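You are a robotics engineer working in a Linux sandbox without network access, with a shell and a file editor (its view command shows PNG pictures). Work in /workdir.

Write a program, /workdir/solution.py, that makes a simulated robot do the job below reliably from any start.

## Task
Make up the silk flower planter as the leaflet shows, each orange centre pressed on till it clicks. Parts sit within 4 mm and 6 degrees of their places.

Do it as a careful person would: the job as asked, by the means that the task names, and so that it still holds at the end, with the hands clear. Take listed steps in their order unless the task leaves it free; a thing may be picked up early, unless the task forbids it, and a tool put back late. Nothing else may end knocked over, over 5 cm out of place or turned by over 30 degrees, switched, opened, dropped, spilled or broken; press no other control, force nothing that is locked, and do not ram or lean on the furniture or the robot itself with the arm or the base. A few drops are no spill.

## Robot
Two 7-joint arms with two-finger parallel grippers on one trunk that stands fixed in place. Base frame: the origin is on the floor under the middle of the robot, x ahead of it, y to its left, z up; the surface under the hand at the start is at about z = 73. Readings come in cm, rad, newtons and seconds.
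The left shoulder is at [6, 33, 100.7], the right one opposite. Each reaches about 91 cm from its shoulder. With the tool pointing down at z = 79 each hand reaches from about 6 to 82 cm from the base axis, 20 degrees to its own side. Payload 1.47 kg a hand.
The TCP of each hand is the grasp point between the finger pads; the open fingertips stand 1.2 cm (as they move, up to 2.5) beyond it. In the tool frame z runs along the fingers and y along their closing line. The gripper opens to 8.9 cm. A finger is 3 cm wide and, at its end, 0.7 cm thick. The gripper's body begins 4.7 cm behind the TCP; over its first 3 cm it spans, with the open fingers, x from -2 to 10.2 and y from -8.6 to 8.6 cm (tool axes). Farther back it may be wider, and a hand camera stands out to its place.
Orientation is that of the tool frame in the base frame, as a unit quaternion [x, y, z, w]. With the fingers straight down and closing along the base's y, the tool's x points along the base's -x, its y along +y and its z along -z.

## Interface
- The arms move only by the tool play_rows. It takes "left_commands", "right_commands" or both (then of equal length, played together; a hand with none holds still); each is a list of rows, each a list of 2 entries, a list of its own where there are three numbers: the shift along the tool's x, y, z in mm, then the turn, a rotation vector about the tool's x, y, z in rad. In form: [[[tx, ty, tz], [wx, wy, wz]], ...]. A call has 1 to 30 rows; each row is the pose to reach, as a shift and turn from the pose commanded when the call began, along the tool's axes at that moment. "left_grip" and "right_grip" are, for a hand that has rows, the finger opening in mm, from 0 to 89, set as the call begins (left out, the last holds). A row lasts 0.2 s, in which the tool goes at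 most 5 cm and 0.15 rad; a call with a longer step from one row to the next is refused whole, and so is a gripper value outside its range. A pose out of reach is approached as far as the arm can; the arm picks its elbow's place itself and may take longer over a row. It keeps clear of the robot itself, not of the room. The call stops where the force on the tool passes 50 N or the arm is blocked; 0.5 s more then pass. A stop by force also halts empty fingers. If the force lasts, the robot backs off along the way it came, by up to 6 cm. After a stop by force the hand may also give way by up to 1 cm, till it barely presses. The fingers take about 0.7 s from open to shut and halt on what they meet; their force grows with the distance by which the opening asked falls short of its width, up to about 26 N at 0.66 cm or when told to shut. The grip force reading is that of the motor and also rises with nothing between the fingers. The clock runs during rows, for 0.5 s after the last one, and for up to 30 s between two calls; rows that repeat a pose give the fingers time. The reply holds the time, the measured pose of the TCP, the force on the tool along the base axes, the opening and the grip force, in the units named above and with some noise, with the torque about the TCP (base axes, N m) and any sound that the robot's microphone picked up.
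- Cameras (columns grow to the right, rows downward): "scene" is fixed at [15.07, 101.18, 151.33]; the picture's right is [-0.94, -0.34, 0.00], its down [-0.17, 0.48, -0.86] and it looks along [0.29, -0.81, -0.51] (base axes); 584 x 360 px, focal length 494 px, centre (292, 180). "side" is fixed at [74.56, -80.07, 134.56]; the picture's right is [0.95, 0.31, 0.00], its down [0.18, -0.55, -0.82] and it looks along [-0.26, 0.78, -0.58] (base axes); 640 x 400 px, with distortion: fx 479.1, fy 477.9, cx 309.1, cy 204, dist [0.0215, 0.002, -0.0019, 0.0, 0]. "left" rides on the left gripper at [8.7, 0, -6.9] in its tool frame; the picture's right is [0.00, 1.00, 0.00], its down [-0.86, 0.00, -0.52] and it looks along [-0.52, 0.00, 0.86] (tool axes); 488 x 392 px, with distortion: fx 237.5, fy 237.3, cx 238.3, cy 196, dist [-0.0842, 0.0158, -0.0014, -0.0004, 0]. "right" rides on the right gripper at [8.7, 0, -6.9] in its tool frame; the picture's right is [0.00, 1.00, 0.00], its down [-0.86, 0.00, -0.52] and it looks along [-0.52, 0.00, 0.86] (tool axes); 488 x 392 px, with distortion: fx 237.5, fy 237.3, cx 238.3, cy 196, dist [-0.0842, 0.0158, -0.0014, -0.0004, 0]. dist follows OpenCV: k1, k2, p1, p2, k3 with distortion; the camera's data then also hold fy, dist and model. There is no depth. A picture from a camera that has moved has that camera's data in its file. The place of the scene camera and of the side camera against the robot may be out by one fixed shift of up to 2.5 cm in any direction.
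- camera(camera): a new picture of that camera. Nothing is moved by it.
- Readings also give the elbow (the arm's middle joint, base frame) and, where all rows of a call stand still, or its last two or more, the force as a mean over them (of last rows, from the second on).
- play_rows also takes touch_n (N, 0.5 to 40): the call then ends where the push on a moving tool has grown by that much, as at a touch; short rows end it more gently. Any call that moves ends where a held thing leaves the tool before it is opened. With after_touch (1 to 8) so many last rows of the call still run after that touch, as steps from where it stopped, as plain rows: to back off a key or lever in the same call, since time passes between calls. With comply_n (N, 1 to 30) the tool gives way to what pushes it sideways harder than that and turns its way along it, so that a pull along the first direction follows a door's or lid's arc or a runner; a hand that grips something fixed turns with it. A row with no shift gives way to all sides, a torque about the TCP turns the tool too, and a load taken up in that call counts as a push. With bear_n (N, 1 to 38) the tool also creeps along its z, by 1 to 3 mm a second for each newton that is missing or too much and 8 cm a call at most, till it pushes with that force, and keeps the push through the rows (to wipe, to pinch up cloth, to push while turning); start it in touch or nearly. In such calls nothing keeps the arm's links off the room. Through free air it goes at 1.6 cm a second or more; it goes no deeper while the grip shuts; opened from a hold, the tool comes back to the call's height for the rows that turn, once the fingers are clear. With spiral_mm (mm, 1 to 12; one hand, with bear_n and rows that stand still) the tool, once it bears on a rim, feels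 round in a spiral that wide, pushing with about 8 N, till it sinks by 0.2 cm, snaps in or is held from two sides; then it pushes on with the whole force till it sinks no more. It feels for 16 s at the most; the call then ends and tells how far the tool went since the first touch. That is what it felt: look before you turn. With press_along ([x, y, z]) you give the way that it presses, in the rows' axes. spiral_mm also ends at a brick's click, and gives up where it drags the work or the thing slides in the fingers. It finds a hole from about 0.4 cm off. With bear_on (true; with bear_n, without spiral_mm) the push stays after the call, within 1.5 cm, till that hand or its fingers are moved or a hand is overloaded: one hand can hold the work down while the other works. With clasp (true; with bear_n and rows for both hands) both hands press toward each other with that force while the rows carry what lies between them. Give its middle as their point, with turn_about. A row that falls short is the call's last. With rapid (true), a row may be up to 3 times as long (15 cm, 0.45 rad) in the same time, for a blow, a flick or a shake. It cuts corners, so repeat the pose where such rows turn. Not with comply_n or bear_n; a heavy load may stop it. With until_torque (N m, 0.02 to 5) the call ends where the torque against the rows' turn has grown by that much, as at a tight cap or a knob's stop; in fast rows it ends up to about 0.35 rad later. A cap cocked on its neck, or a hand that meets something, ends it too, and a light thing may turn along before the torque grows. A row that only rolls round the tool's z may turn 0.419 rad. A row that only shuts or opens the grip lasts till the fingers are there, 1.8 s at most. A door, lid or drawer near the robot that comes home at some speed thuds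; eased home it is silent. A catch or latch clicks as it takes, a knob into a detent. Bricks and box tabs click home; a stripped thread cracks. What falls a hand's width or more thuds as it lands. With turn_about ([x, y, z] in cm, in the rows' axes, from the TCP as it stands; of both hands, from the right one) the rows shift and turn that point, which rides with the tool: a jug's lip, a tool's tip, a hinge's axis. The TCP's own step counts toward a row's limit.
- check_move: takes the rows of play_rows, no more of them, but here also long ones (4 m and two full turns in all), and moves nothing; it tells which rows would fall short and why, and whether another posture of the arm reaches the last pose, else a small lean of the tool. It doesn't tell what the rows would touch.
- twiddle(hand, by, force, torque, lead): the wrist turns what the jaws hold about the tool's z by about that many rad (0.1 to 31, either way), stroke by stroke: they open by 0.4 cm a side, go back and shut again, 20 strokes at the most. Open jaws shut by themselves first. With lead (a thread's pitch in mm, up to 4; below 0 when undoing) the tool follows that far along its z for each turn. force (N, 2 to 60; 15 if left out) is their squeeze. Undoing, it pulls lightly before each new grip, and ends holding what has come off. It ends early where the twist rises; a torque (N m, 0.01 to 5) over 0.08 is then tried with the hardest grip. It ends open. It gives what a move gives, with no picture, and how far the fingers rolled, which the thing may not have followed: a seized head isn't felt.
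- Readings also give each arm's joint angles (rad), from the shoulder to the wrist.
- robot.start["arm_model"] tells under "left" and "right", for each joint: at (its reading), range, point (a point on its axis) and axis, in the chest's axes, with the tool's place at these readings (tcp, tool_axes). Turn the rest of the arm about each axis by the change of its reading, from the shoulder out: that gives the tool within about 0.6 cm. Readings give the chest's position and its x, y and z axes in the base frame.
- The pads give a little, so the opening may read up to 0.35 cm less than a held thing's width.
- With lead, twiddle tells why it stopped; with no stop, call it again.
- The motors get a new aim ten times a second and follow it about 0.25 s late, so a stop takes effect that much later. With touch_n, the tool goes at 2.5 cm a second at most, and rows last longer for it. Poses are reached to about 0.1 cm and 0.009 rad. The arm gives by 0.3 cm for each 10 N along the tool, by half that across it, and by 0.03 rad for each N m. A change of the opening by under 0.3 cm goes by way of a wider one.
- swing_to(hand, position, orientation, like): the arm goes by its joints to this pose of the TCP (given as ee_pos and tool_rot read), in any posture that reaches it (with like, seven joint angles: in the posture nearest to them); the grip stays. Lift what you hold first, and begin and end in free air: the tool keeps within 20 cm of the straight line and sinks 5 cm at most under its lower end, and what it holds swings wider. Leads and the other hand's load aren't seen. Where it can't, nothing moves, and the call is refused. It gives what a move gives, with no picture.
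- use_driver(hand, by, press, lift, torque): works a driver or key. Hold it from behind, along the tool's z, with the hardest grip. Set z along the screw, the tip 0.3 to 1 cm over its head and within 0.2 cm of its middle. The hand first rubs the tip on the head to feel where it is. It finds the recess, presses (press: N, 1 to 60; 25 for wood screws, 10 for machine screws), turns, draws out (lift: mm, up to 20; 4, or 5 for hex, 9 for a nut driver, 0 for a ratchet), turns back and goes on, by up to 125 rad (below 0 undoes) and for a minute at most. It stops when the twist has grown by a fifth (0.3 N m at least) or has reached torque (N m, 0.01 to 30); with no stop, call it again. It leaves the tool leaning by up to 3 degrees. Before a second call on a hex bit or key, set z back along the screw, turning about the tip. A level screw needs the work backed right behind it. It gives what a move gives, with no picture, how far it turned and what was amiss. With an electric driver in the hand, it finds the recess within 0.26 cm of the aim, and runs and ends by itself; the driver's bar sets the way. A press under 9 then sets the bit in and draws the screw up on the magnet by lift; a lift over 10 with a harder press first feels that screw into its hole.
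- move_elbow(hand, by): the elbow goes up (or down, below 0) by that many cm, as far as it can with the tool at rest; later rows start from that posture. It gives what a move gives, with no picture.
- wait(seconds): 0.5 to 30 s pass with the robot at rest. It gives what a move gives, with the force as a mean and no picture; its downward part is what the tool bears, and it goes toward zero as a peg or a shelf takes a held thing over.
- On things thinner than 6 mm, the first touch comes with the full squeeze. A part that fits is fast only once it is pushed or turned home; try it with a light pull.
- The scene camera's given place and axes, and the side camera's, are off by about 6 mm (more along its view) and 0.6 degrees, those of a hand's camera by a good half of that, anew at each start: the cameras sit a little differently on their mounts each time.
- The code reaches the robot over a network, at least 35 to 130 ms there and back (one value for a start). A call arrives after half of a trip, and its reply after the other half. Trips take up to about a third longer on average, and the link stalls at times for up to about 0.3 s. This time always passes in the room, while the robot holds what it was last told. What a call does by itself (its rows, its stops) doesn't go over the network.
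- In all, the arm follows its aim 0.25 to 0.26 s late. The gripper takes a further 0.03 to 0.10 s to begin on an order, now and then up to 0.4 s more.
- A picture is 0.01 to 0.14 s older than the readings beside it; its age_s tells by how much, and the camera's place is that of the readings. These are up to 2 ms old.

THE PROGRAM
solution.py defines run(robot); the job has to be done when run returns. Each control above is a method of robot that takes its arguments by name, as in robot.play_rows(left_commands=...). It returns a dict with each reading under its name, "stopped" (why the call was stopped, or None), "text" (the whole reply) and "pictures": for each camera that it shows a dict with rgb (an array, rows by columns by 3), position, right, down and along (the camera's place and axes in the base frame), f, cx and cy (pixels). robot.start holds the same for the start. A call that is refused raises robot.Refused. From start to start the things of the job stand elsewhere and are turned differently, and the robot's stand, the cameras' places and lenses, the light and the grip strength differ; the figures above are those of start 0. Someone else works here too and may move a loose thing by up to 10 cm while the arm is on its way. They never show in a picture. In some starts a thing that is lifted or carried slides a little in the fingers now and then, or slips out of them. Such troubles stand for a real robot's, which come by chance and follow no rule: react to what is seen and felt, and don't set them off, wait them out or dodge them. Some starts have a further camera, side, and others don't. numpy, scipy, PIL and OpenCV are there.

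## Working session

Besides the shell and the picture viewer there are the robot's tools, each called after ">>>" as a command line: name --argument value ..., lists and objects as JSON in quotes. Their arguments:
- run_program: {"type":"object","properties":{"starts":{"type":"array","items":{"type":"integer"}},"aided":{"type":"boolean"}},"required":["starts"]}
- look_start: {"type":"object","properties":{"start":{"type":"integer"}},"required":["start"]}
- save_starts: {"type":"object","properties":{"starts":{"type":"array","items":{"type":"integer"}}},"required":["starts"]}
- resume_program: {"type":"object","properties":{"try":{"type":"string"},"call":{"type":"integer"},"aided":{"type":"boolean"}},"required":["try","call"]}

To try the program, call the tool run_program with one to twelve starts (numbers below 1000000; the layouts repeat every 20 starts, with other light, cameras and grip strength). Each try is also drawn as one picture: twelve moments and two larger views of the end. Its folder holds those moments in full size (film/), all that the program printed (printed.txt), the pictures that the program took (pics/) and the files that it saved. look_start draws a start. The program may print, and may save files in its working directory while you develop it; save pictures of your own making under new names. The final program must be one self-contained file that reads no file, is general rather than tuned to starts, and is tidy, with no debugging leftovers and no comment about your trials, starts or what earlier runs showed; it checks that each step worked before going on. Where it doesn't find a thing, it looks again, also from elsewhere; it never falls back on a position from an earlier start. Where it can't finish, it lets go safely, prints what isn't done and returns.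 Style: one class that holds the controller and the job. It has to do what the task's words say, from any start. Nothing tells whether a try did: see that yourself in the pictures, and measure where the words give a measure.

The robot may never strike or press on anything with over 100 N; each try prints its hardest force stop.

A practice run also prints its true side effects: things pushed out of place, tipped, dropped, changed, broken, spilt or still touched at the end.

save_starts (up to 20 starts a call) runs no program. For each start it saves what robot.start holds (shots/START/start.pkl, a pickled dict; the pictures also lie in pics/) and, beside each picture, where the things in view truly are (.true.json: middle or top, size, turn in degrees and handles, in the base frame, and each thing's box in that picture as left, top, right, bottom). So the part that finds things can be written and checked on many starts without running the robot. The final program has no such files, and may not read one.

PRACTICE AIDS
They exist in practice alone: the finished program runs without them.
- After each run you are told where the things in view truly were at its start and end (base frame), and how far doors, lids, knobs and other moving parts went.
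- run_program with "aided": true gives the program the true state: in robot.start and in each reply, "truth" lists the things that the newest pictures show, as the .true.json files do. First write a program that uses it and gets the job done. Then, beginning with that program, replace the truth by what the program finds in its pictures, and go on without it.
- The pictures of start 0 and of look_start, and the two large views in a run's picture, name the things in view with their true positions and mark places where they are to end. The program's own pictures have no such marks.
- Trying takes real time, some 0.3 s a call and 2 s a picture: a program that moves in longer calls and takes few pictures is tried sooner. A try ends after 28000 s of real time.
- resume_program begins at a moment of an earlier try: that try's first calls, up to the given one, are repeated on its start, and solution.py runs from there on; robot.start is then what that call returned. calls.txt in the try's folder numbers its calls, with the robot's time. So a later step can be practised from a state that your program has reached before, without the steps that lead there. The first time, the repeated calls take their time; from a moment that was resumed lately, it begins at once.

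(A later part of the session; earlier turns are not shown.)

View /workdir/tmp/side_0.png

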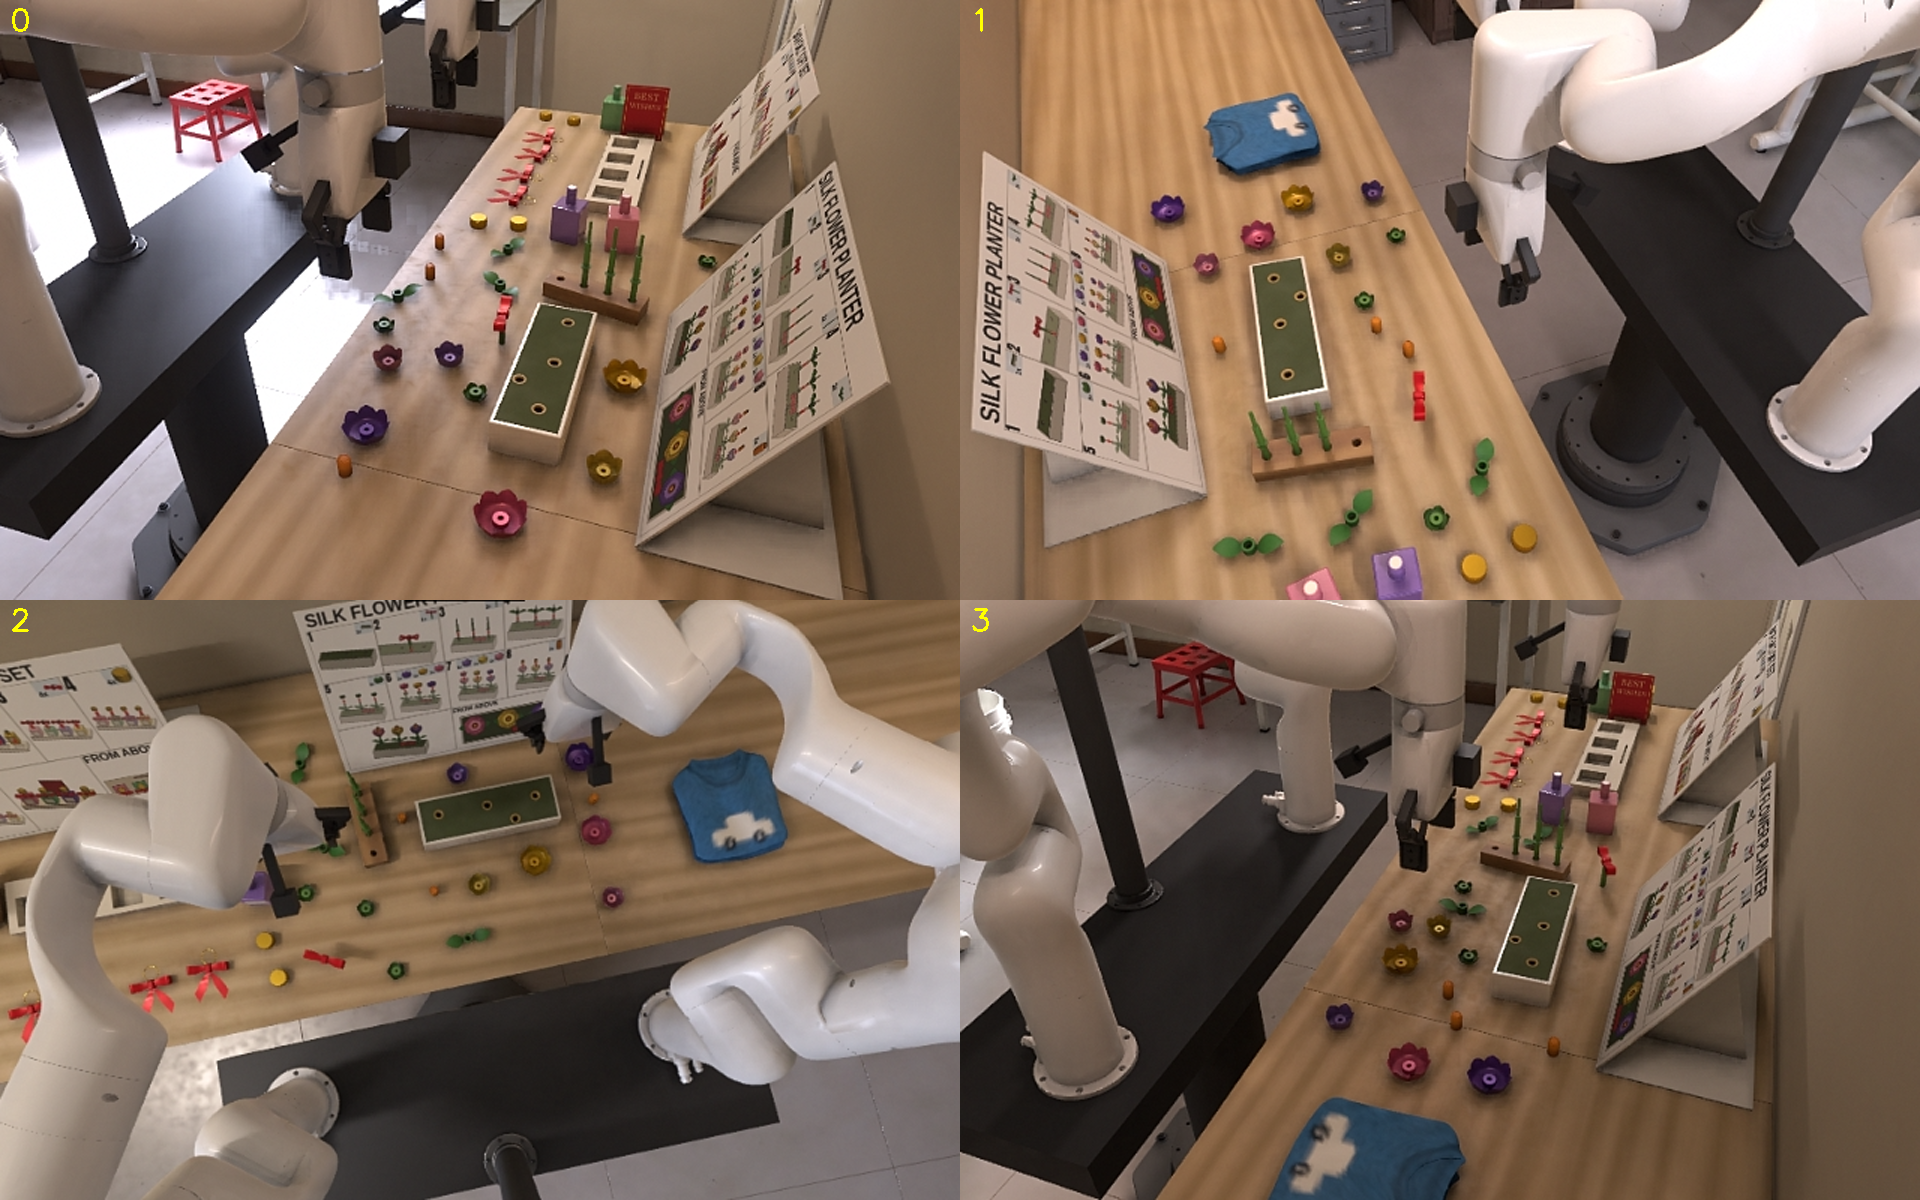

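View /workdir/tmp/side_1.png

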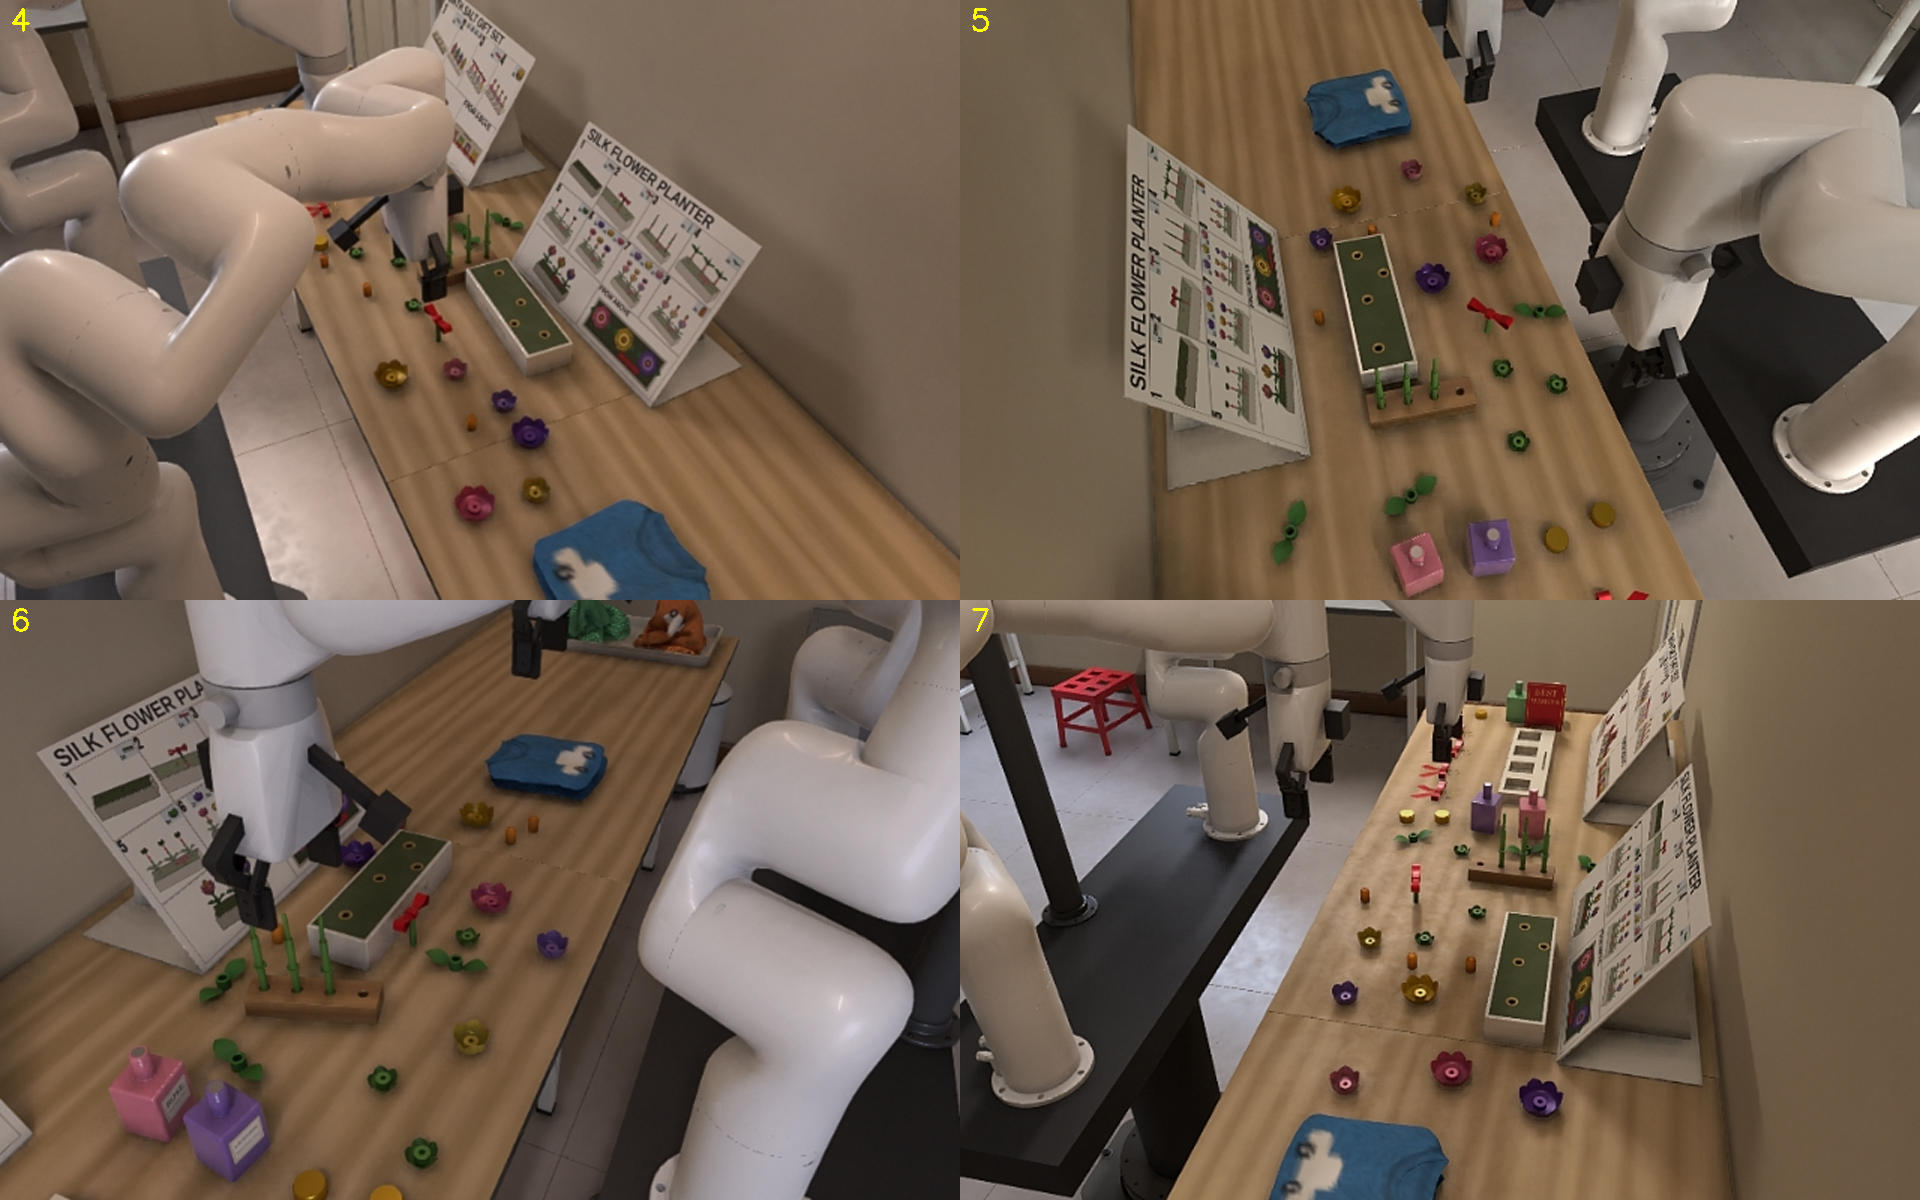

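```bash
cd /workdir; python3 -c "
import json,glob,collections,numpy as np
allp=collections.defaultdict(list)
for s in range(20):
    seen={}
    for f in sorted(glob.glob(f'shots/{s}/pics/*.true.json')):
        for t in json.load(open(f))['things']:
            seen[(t['name'],tuple(t['centre']))]=t
    pl=[t for t in seen.values() if t['name']=='flower planter'][0]
    st=sorted([t['centre'][:2]+[t['yaw']] for t in seen.values() if t['name']=='flower stem'])
    print(s,pl['centre'],pl['yaw'],pl['size'],st)
    for t in seen.values(): allp[t['name']].append(t['centre']+t['size']+[t['tilt']])
for k,v in allp.items():
    v=np.array(v); print(k,v.min(0),v.max(0))
"
```

```text
0 [64.3, -11.0, 75.4] -90.0 [25.0, 8.4, 4.8] [[65.1, 10.8, -103.0], [68.8, 9.9, -103.0], [72.5, 9.0, -103.0]]
1 [68.0, -5.0, 75.4] -96.0 [25.0, 8.4, 4.8] [[67.4, 14.7, -100.0], [71.2, 14.0, -100.0], [74.9, 13.4, -100.0]]
2 [49.8, -8.9, 75.4] -90.0 [25.0, 8.4, 4.8] [[50.5, 12.9, -87.0], [54.3, 13.1, -87.0], [58.1, 13.2, -87.0]]
3 [55.2, 9.6, 75.4] -88.0 [25.0, 8.4, 4.8] [[46.4, 30.9, -97.0], [50.1, 30.5, -97.0], [53.9, 30.0, -97.0]]
4 [67.8, 2.5, 75.4] -91.0 [25.0, 8.4, 4.8] [[62.4, 19.0, -90.0], [66.2, 19.0, -90.0], [70.0, 19.0, -90.0]]
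5 [59.8, -5.3, 75.4] -92.0 [25.0, 8.4, 4.8] [[55.0, 12.1, -94.0], [58.8, 11.8, -94.0], [62.6, 11.5, -94.0]]
6 [54.3, 4.0, 75.4] -90.0 [25.0, 8.4, 4.8] [[51.0, 23.5, -72.0], [54.6, 24.7, -72.0], [58.2, 25.9, -72.0]]
7 [66.7, -2.0, 75.4] 90.0 [25.0, 8.4, 4.8] [[59.6, 26.5, -91.0], [63.4, 26.5, -91.0], [67.2, 26.4, -91.0]]
8 [65.1, -10.0, 75.4] -92.0 [25.0, 8.4, 4.8] [[63.5, 8.6, -97.0], [67.2, 8.1, -97.0], [71.0, 7.6, -97.0]]
9 [59.3, -1.0, 75.4] -90.0 [25.0, 8.4, 4.8] [[47.4, 19.1, -63.0], [50.8, 20.9, -63.0], [54.1, 22.6, -63.0]]
10 [59.4, -8.8, 75.4] -91.0 [25.0, 8.4, 4.8] [[57.4, 9.0, -90.0], [61.2, 9.0, -90.0], [65.0, 9.0, -90.0]]
11 [54.3, 4.0, 75.4] -90.0 [25.0, 8.4, 4.8] [[54.0, 22.0, -87.0], [57.8, 22.2, -87.0], [61.6, 22.4, -87.0]]
12 [56.7, 2.1, 75.4] -83.0 [25.0, 8.4, 4.8] [[61.1, 23.0, -106.0], [64.8, 22.0, -106.0], [68.4, 21.0, -106.0]]
13 [53.1, 7.1, 75.4] -100.0 [25.0, 8.4, 4.8] [[47.4, 24.0, -90.0], [51.2, 24.0, -90.0], [55.0, 24.0, -90.0]]
14 [54.3, -2.3, 75.4] 98.0 [25.0, 8.4, 4.8] [[46.0, 18.9, -101.0], [49.8, 18.2, -101.0], [53.5, 17.5, -101.0]]
15 [49.3, -6.0, 75.4] -90.0 [25.0, 8.4, 4.8] [[47.4, 14.0, -90.0], [51.2, 14.0, -90.0], [55.0, 14.0, -90.0]]
16 [65.2, 0.8, 75.4] 91.0 [25.0, 8.4, 4.8] [[63.4, 17.9, -87.0], [67.2, 18.1, -87.0], [71.0, 18.2, -87.0]]
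17 [56.9, 1.1, 75.4] -99.0 [25.0, 8.4, 4.8] [[51.8, 19.6, -83.0], [55.6, 20.1, -83.0], [59.3, 20.6, -83.0]]
18 [63.8, -7.9, 75.4] -90.0 [25.0, 8.4, 4.8] [[59.1, 8.9, -88.0], [62.9, 9.0, -88.0], [66.7, 9.1, -88.0]]
19 [59.5, 2.3, 75.4] -90.0 [25.0, 8.4, 4.8] [[57.4, 19.0, -90.0], [61.2, 19.0, -90.0], [65.0, 19.0, -90.0]]
flower planter [ 49.3 -11.   75.4  25.    8.4   4.8   0. ] [68.   9.6 75.4 25.   8.4  4.8  0. ]
flower stem [46.   7.6 80.   1.5  1.5 13.   0. ] [74.9 30.9 80.   1.5  1.5 13.   0. ]
leaf pair [28.4 -5.2 73.7  8.4  2.4  1.4  0. ] [81.4 40.7 73.7  8.4  2.4  1.4  0. ]
flower calyx [ 24.9 -19.8  73.5   3.3   3.3   1.1   0. ] [85.3 37.5 73.5  3.3  3.3  1.1  0. ]
large pink petal cup [ 28.7 -39.7  74.    5.8   5.8   2.1   0. ] [73.9 -2.2 74.   5.8  5.8  2.1  0. ]
small pink petal cup [ 30.1 -37.3  74.    4.1   4.1   2.1   0. ] [77.   7.8 74.   4.1  4.1  2.1  0. ]
large yellow petal cup [ 26.2 -33.4  74.    5.8   5.8   2.1   0. ] [80.6 16.8 74.   5.8  5.8  2.1  0. ]
small yellow petal cup [ 26.1 -32.2  74.    4.1   4.1   2.1   0. ] [73.5 22.5 74.   4.1  4.1  2.1  0. ]
large purple petal cup [ 38.5 -38.1  74.    5.8   5.8   2.1   0. ] [81.1  2.5 74.   5.8  5.8  2.1  0. ]
small purple petal cup [ 28.1 -36.3  74.    4.1   4.1   2.1   0. ] [72.2  4.  74.   4.1  4.1  2.1  0. ]
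```

View /workdir/tmp/side_2.png

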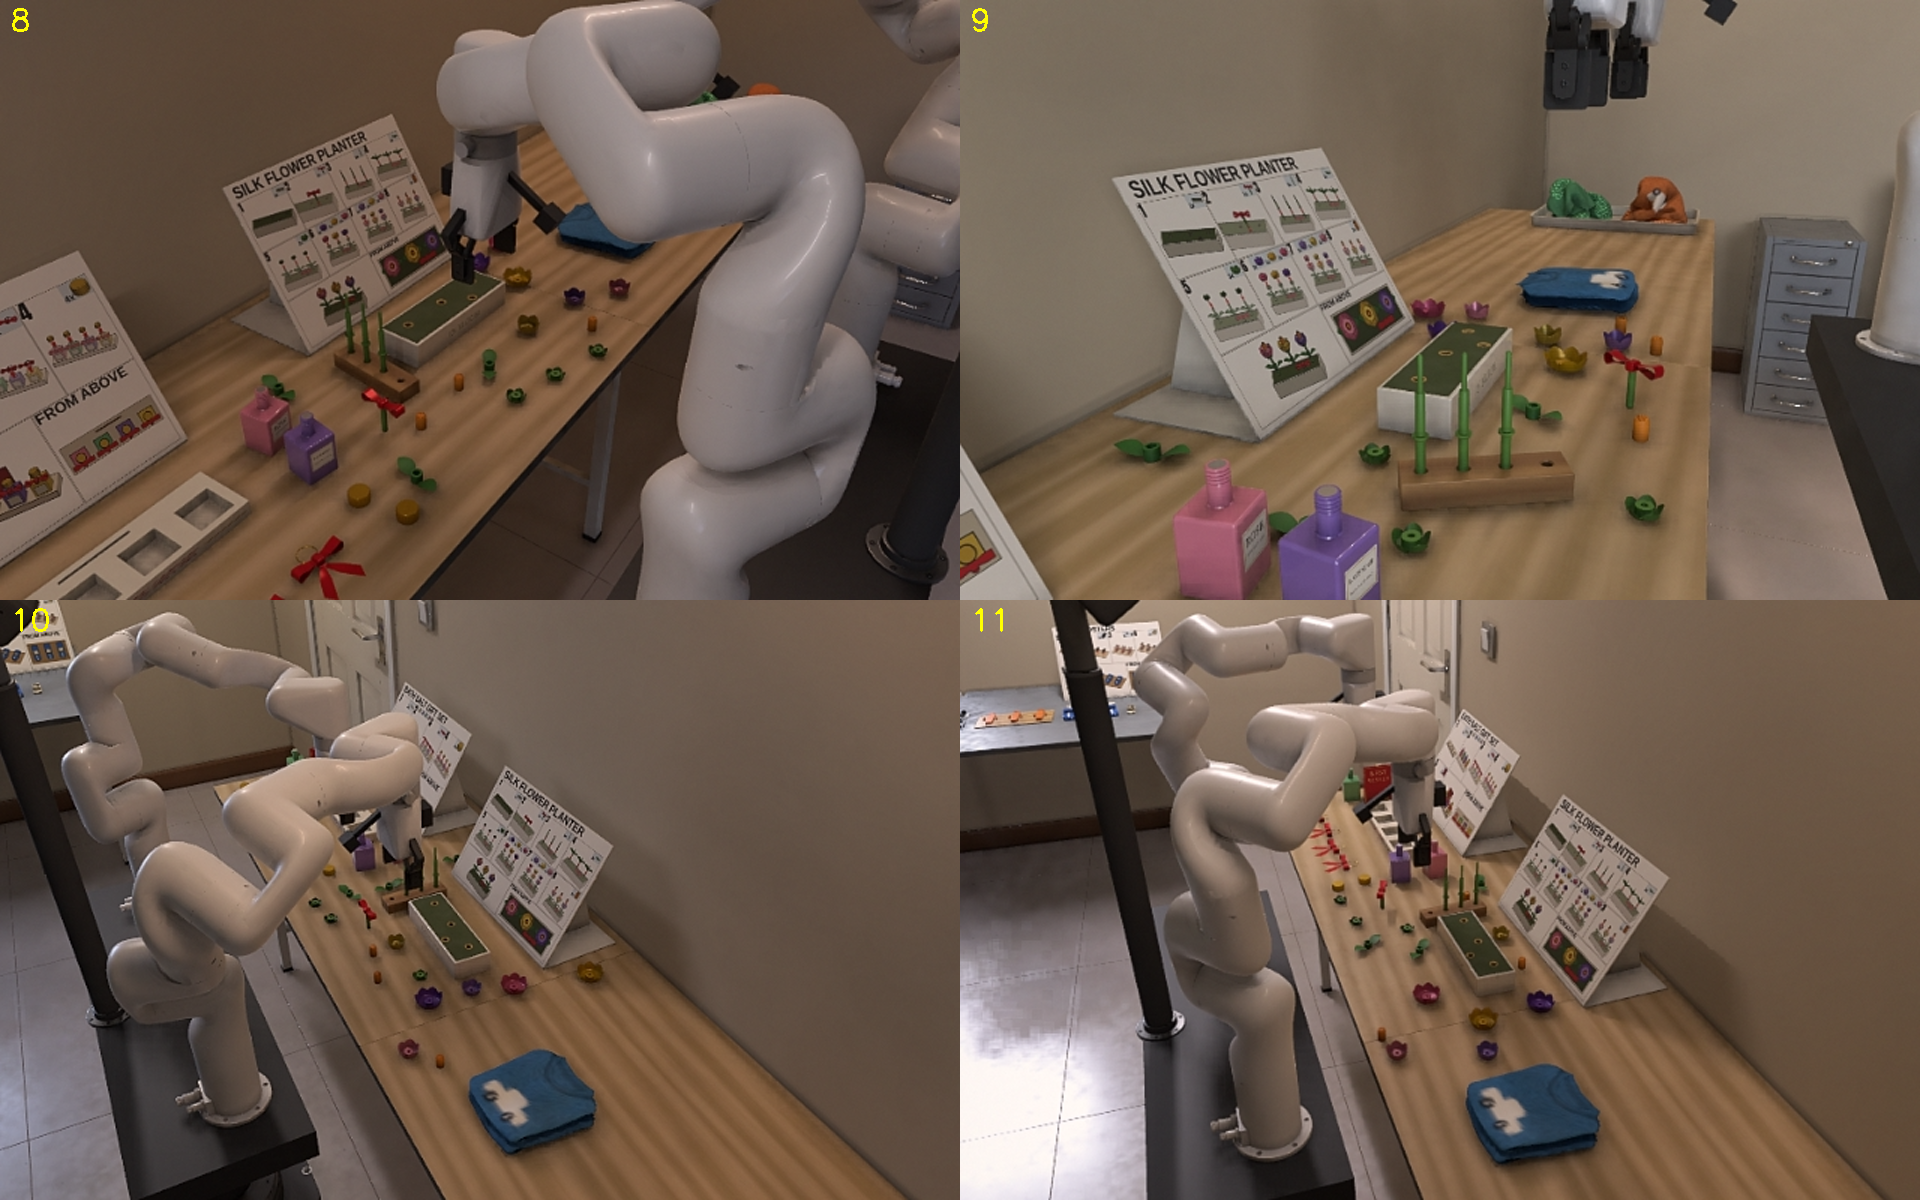

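View /workdir/tmp/side_3.png

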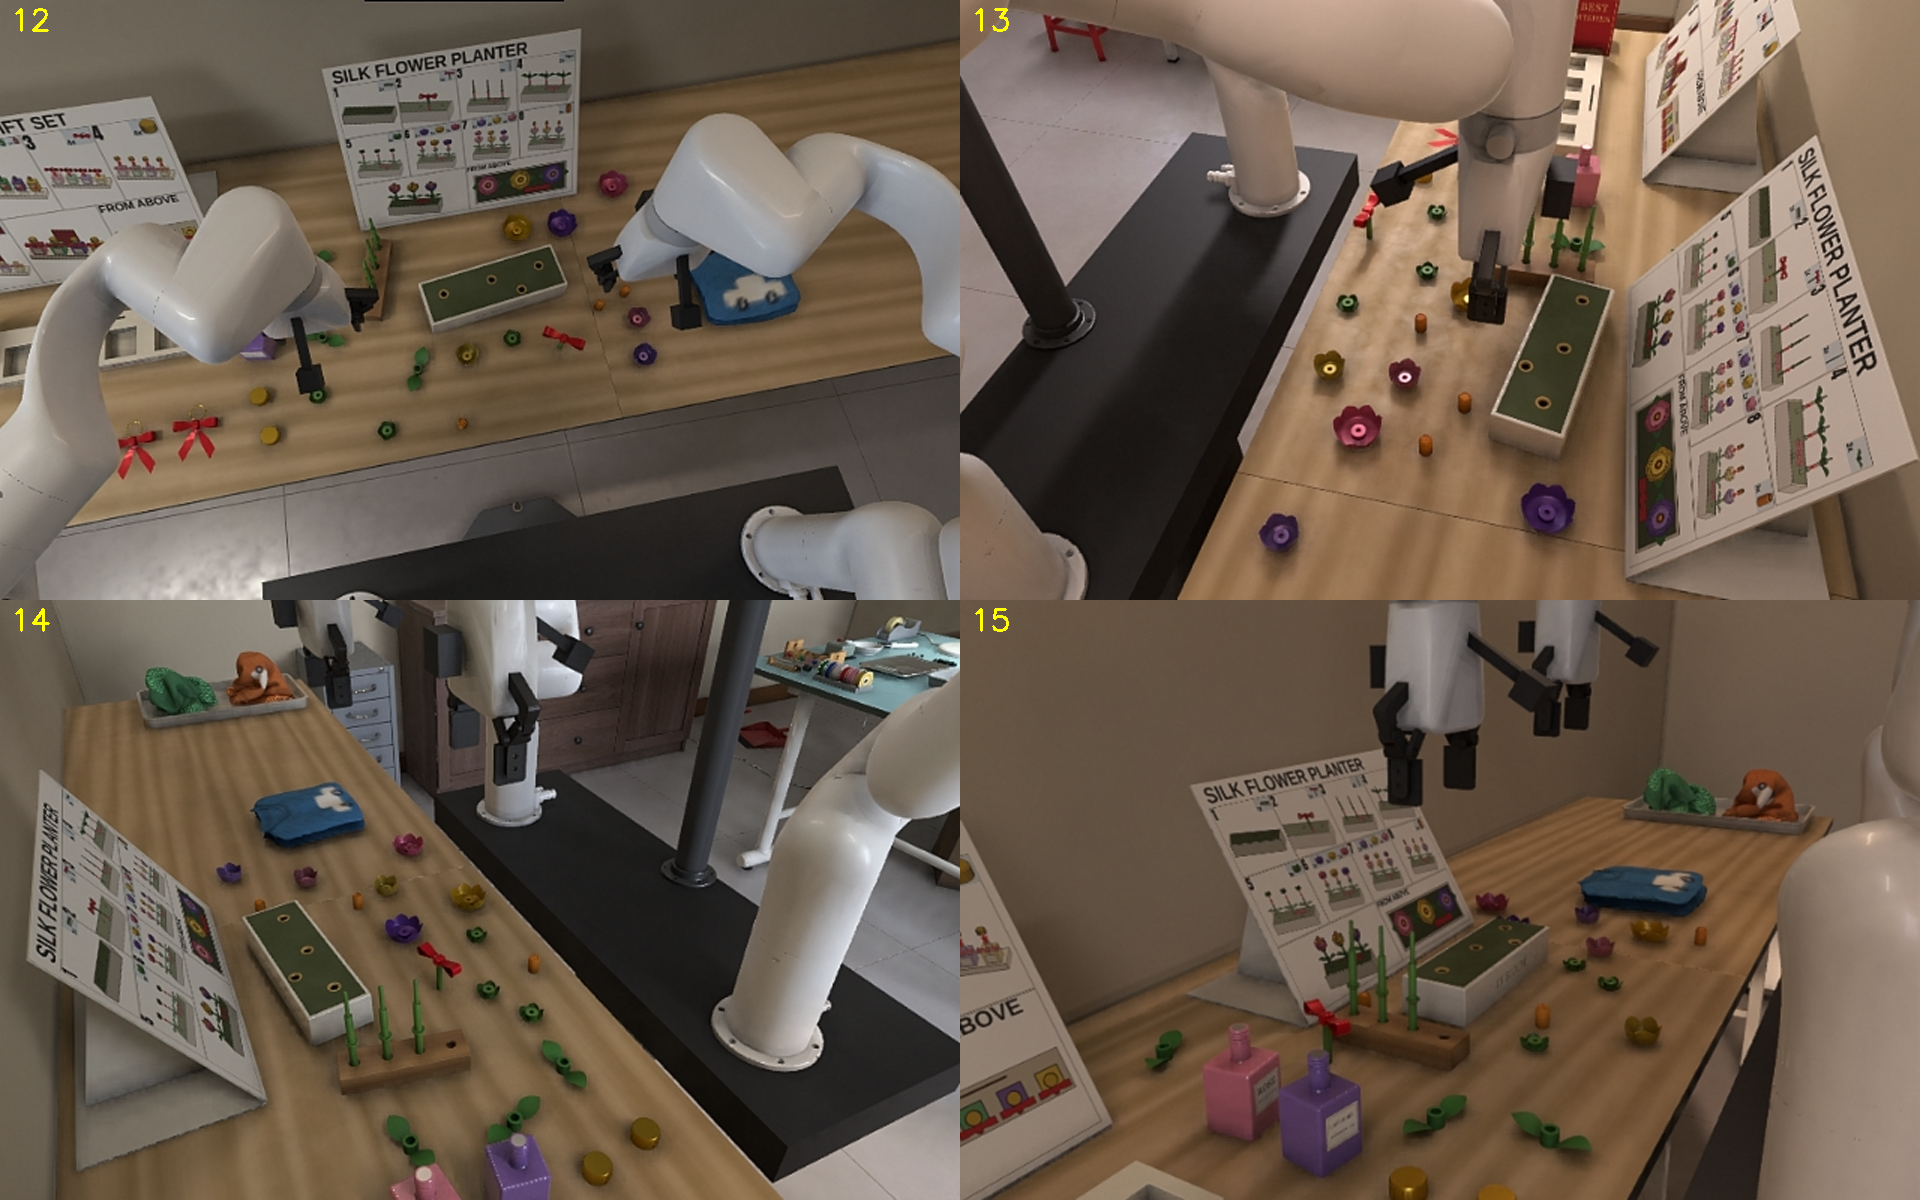

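View /workdir/tmp/side_4.png

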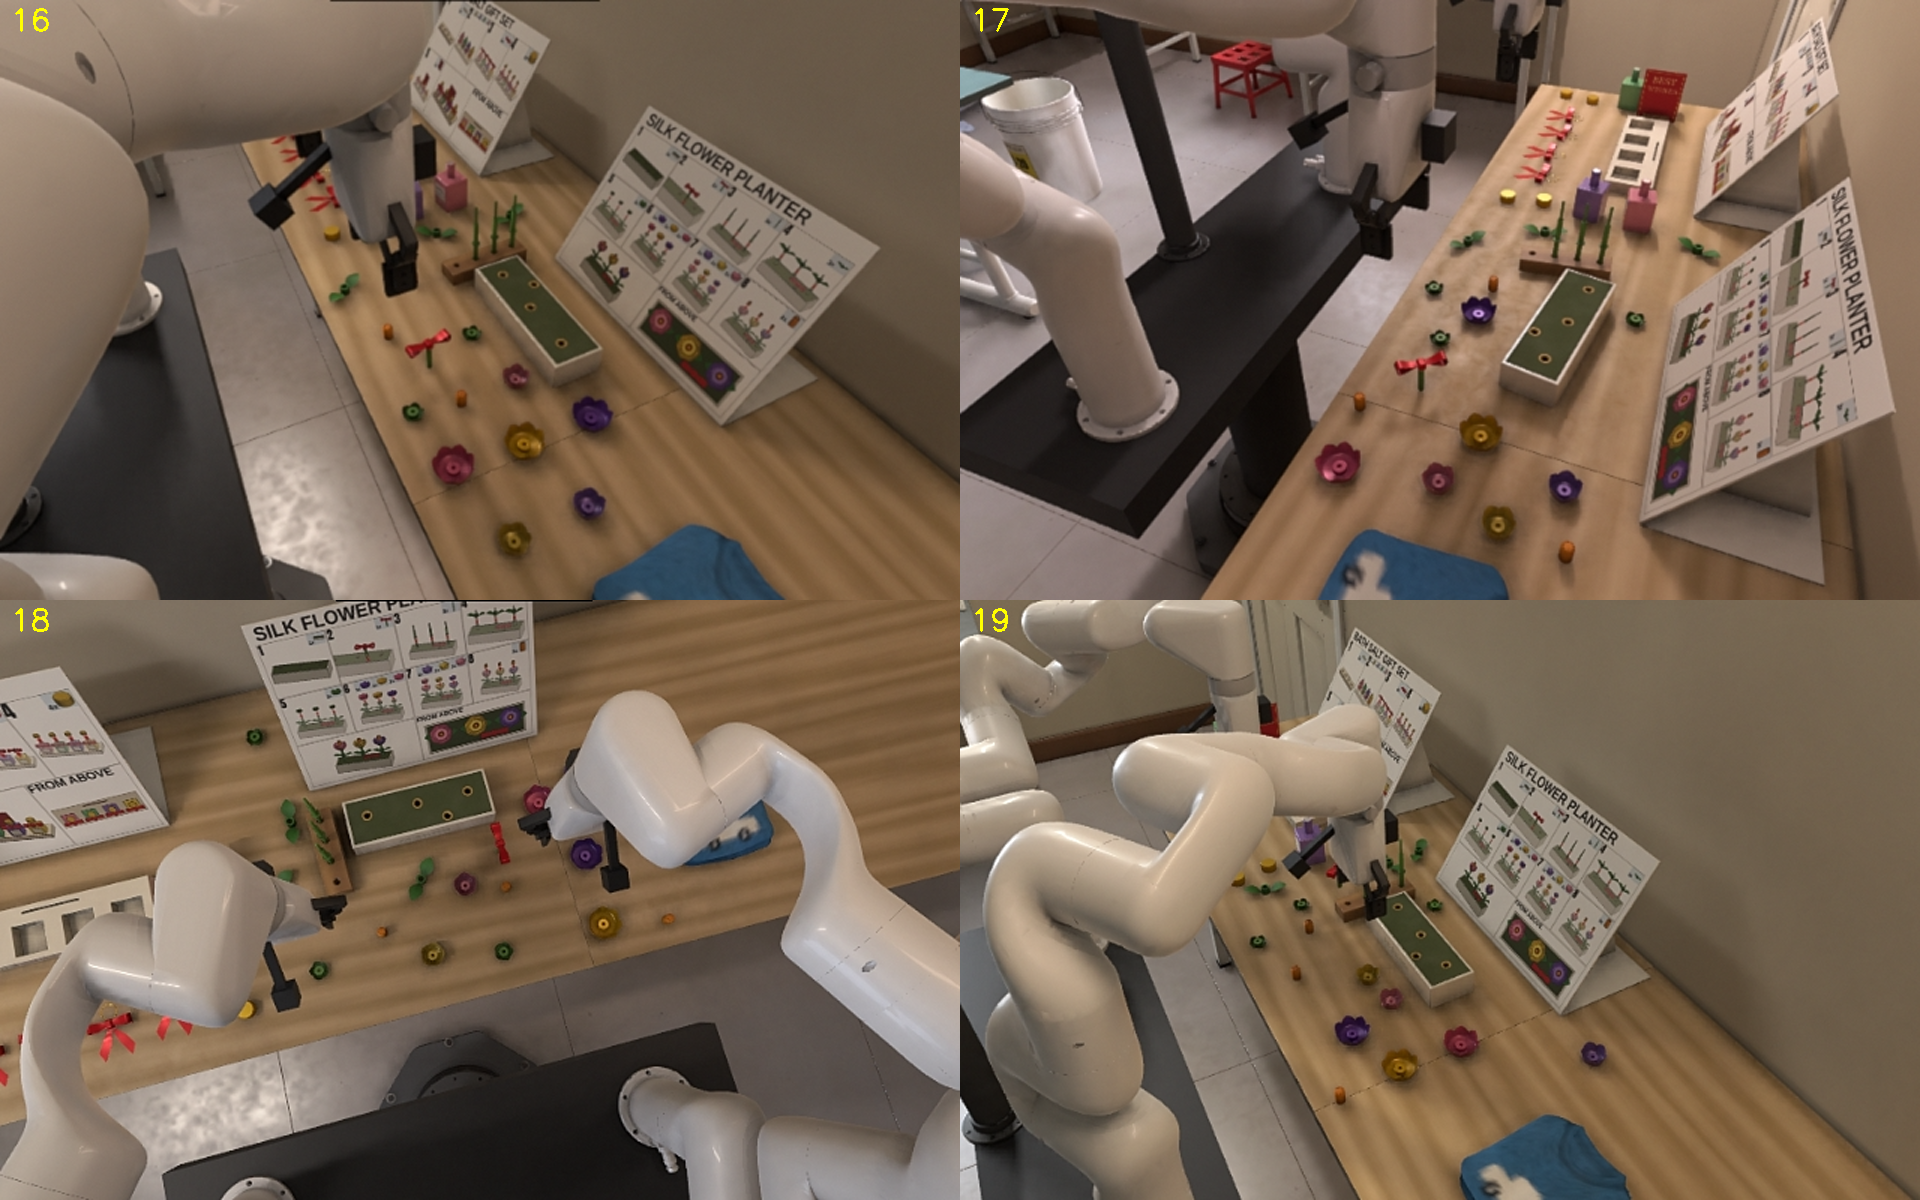

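```bash
cd /workdir; cat > solution.py <<'EOF'
import numpy as np, time, pickle, os
from scipy.spatial.transform import Rotation as Rot

def down(yaw=0.0, pitch=0.0):
    R = np.diag([-1.0, 1.0, -1.0])
    return Rot.from_euler('z', yaw, degrees=True).as_matrix() @ Rot.from_euler('y', -pitch, degrees=True).as_matrix() @ R

class X:
    def __init__(s, robot):
        s.r = robot; s.last = robot.start; s.shots = []
    def pose(s, h):
        return np.array(s.last[h + '_ee_pos']), Rot.from_quat(s.last[h + '_tool_rot']).as_matrix()
    def move(s, h, p, R, grip=None, step=3.0, **kw):
        p0, R0 = s.pose(h)
        d = R0.T @ (np.array(p) - p0) * 10
        w = Rot.from_matrix(R0.T @ R).as_rotvec()
        n = int(max(1, np.ceil(np.linalg.norm(d) / (step*10)), np.ceil(np.linalg.norm(w) / 0.12)))
        rows = [[list(d * (i + 1) / n), list(w * (i + 1) / n)] for i in range(n)]
        a = {h + '_commands': rows}
        if grip is not None: a[h + '_grip'] = grip
        t=time.time()
        s.last = s.r.play_rows(**a, **kw)
        print('move', h, np.round(p, 2), n, '->', s.last[h + '_ee_pos'], s.last['stopped'], list(s.last['pictures']), s.last['time'], round(time.time()-t,2))
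    def shot(s, h, name):
        t=time.time()
        r = s.r.camera(camera=h)
        s.shots.append((name, r['pictures'][h], s.last[h+'_ee_pos'] if h in ('left','right') else None, s.last[h+'_tool_rot'] if h in ('left','right') else None))
        print('shot', name, round(time.time()-t,2), list(r.keys()))

def run(robot):
    print(os.getcwd(), os.listdir('.'), dir(robot))
    print(robot.start.get('truth'))
    x = X(robot)
    x.move('left', [44, 35, 103], down())
    print(x.last['text'])
    x.move('right', [60, -11, 102], down(0, 10), grip=89)
    x.shot('right', 'a')
    x.move('right', [76, -11, 97], down(0, 20))
    x.shot('right', 'b')
    for i,(xx,yy,zz) in enumerate([(82,-3,93),(82,-19,93),(78,-3,86),(78,-19,86),(76,-19,82),(76,-3,82)]):
        x.move('right', [xx, yy, zz], down(0, 20))
        x.shot('right', 'c%d'%i)
    x.move('right', [60, -11, 102], down(0, 0))
    pickle.dump(x.shots, open('shots.pkl','wb'))
EOF
```

```text
(no output)
```

>>> run_program --starts '[0]' --aided true

```text
start 0: the program ran to its end; ended at 18 s after 18 calls; force stops 0; side effects: none; picture: runs/002_start0/film.png
truly, at the start (base frame, cm): flower planter middle [64.3, -11.0, 75.4], turned -90.0 degrees; flower stem middle [65.1, 10.8, 80.0], turned -103.0 degrees; leaf pair middle [38.5, 2.3, 73.7], turned 48.0 degrees; flower calyx middle [82.6, 26.7, 73.5], turned -160.0 degrees; large pink petal cup middle [64.3, -32.9, 74.0], turned -119.0 degrees; small pink petal cup middle [43.1, -12.6, 74.0], turned 20.0 degrees; flower stem middle [68.8, 9.9, 80.0], turned -103.0 degrees; leaf pair middle [52.5, 9.8, 73.7], turned 144.0 degrees; flower calyx middle [39.4, -5.3, 73.5], turned -103.0 degrees; large yellow petal cup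 middle [73.7, -6.9, 74.0], turned -178.0 degrees; small yellow petal cup middle [73.5, -23.2, 74.0], turned -142.0 degrees; flower stem middle [72.5, 9.0, 80.0], turned -103.0 degrees; leaf pair middle [50.8, 20.7, 73.7], turned 64.0 degrees; flower calyx middle [56.1, -15.0, 73.5], turned -87.0 degrees; large purple petal cup middle [45.6, -25.3, 74.0], turned 163.0 degrees; small purple petal cup middle [50.7, -9.4, 74.0], turned 170.0 degrees
truly, at the end (base frame, cm): flower planter middle [64.3, -11.0, 75.4], turned -90.0 degrees; flower stem middle [65.1, 10.8, 80.0], turned -103.0 degrees; leaf pair middle [38.5, 2.3, 73.7], turned 48.0 degrees; flower calyx middle [82.6, 26.7, 73.5], turned -160.0 degrees; large pink petal cup middle [64.3, -32.9, 74.0], turned -119.0 degrees; small pink petal cup middle [43.1, -12.6, 74.0], turned 20.0 degrees; flower stem middle [68.8, 9.9, 80.0], turned -103.0 degrees; leaf pair middle [52.5, 9.8, 73.7], turned 144.0 degrees; flower calyx middle [39.4, -5.3, 73.5], turned -103.0 degrees; large yellow petal cup middle [73.7, -6.9, 74.0], turned -178.0 degrees; small yellow petal cup middle [73.5, -23.2, 74.0], turned -142.0 degrees; flower stem middle [72.5, 9.0, 80.0], turned -103.0 degrees; leaf pair middle [50.8, 20.7, 73.7], turned 64.0 degrees; flower calyx middle [56.1, -15.0, 73.5], turned -87.0 degrees; large purple petal cup middle [45.6, -25.3, 74.0], turned 163.0 degrees; small purple petal cup middle [50.7, -9.4, 74.0], turned 170.0 degrees
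eaf pair', 'centre': [50.8, 20.7, 73.7], 'size': [8.4, 2.4, 1.4], 'yaw': 64.0, 'tilt': 0, 'foot_top_z': [73.0, 74.4]}, {'name': 'flower calyx', 'centre': [56.1, -15.0, 73.5], 'size': [3.3, 3.3, 1.1], 'yaw': -87.0, 'tilt': 0, 'foot_top_z': [73.0, 74.1]}, {'name': 'large purple petal cup', 'centre': [45.6, -25.3, 74.0], 'size': [5.8, 5.8, 2.1], 'yaw': 163.0, 'tilt': 0, 'foot_top_z': [73.0, 75.1]}, {'name': 'small purple petal cup', 'centre': [50.7, -9.4, 74.0], 'size': [4.1, 4.1, 2.1], 'yaw': 170.0, 'tilt': 0, 'foot_top_z': [73.0, 75.1]}]
move left [ 44  35 103] 8 -> [44.18, 34.96, 103.24] None [] 2.2 2.4
time: 2.2
left_ee_pos: [44.18, 34.96, 103.24]
left_tool_rot: [0.0, 1.0, -0.001, 0.0]
left_ft_force: [-0.8, 0.4, 0.4]
left_moment: [0.0, 0.03, -0.01]
left_grip_width: 8.87
left_gripper_force: 0.1
left_joint angles: [0.621, -0.398, -0.569, 2.176, -0.216, 1.309, -2.997]
left_elbow: [1.86, 39.3, 129.33]
right_ee_pos: [46.27, -24.13, 99.14]
right_tool_rot: [0.001, 1.0, 0.0, 0.0]
right_ft_force: [0.0, 0.3, -0.5]
right_moment: [0.01, 0.04, 0.02]
right_grip_width: 8.9
right_gripper_force: 0.1
right_joint angles: [1.705, -0.775, -1.162, 2.138, -0.707, 1.421, -2.335]
right_elbow: [13.37, -51.17, 123.26]
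left joints allow a turn about the tool's z of: [0.873, -6.283]
chest position: [0.0, 0.01, 100.7]
chest axes: [[1.0, 0.0, 0.0], [0.0, 1.0, 0.0], [0.0, 0.0, 1.0]]
move right [ 60 -11 102] 7 -> [59.98, -10.92, 102.05] None [] 4.2 1.71
shot a 1.05 ['stopped', 'text', 'taken', 'truth', 'pictures']
move right [ 76 -11  97] 6 -> [75.97, -10.83, 96.82] None [] 6.3 2.56
shot b 1.21 ['stopped', 'text', 'taken', 'truth', 'pictures']
move right [82 -3 93] 4 -> [78.09, -7.98, 95.45] None [] 7.7 1.44
shot c0 0.92 ['stopped', 'text', 'taken', 'truth', 'pictures']
move right [ 82 -19  93] 4 -> [81.97, -18.97, 93.16] None [] 9.2 1.26
shot c1 1.49 ['stopped', 'text', 'taken', 'truth', 'pictures']
move right [78 -3 86] 6 -> [79.33, -7.65, 88.02] None [] 11.0 1.92
shot c2 0.9 ['stopped', 'text', 'taken', 'truth', 'pictures']
move right [ 78 -19  86] 4 -> [77.98, -19.16, 85.98] None [] 12.7 1.76
shot c3 1.35 ['stopped', 'text', 'taken', 'truth', 'pictures']
move right [ 76 -19  82] 2 -> [76.14, -18.94, 82.11] None [] 13.8 1.22
shot c4 1.03 ['stopped', 'text', 'taken', 'truth', 'pictures']
move right [76 -3 82] 6 -> [75.79, -3.05, 81.74] None [] 15.9 2.19
shot c5 1.09 ['stopped', 'text', 'taken', 'truth', 'pictures']
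move right [ 60 -11 102] 9 -> [60.14, -10.94, 102.3] None [] 18.4 2.64
```

```bash
cd /workdir; ls -R runs | head -60; head -c 900 runs/002_start0/printed.txt; echo; cat runs/002_start0/calls.txt; ls
```

```text
runs:
002_start0

runs/002_start0:
calls.txt
film
film.png
pics
printed.txt
shots.pkl
solution.py

runs/002_start0/film:
00_0s.png
01_0s.png
02_6s.png
03_6s.png
04_6s.png
05_13s.png
06_13s.png
07_18s.png
08_18s.png
09_18s.png
10_18s.png
11_18s.png

runs/002_start0/pics:
000_left.json
000_left.png
000_right.json
000_right.png
000_scene.json
000_scene.png
000_side.json
000_side.png
003_right.json
003_right.png
006_right.json
006_right.png
008_right.json
008_right.png
010_right.json
010_right.png
012_right.json
012_right.png
015_right.json
015_right.png
017_right.json
017_right.png
019_right.json
019_right.png
/workdir/runs/002_start0 ['.link', 'solution.py', 'printed.txt', 'pics'] ['Refused', '__class__', '__delattr__', '__dict__', '__dir__', '__doc__', '__eq__', '__firstlineno__', '__format__', '__ge__', '__getattr__', '__getattribute__', '__getstate__', '__gt__', '__hash__', '__init__', '__init_subclass__', '__le__', '__lt__', '__module__', '__ne__', '__new__', '__reduce__', '__reduce_ex__', '__repr__', '__setattr__', '__sizeof__', '__static_attributes__', '__str__', '__subclasshook__', '__weakref__', '_answer', '_n', 'start']
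[{'name': 'flower planter', 'centre': [64.3, -11.0, 75.4], 'size': [25.0, 8.4, 4.8], 'yaw': -90.0, 'tilt': 0, 'foot_top_z': [73.0, 77.8]}, {'name': 'flower stem', 'centre': [65.1, 10.8, 80.0], 'size': [1.5, 1.5, 13.0], 'yaw': -103.0, 'tilt': 0, 'foot_top_z': [73.5, 86.5]}, {'name': 'leaf pair', 'centre': [38.5, 2.3, 73.7], 'size': [8.4, 2.4, 1.4], 'yaw': 48.0, 'tilt':
1 2.2 s play_rows
2 4.2 s play_rows
3 4.3 s camera
4 6.3 s play_rows
5 6.4 s camera
6 7.7 s play_rows
7 7.8 s camera
8 9.2 s play_rows
9 9.3 s camera
10 11.0 s play_rows
11 11.1 s camera
12 12.7 s play_rows
13 12.8 s camera
14 13.8 s play_rows
15 13.9 s camera
16 15.9 s play_rows
17 16.0 s camera
18 18.4 s play_rows
pics
runs
shots
solution.py
start0
tmp
```

```bash
cd /workdir; python3 -c "
import cv2, numpy as np
fs=['006','008','010','012','015','017']
ims=[cv2.resize(cv2.imread(f'runs/002_start0/pics/{f}_right.png')[::-1,::-1][120:],None,fx=2,fy=2,interpolation=cv2.INTER_CUBIC) for f in fs]
cv2.imwrite('tmp/a.png',np.vstack([np.hstack(ims[0:2]),np.hstack(ims[2:4]),np.hstack(ims[4:6])]))
"
```

```text
(no output)
```

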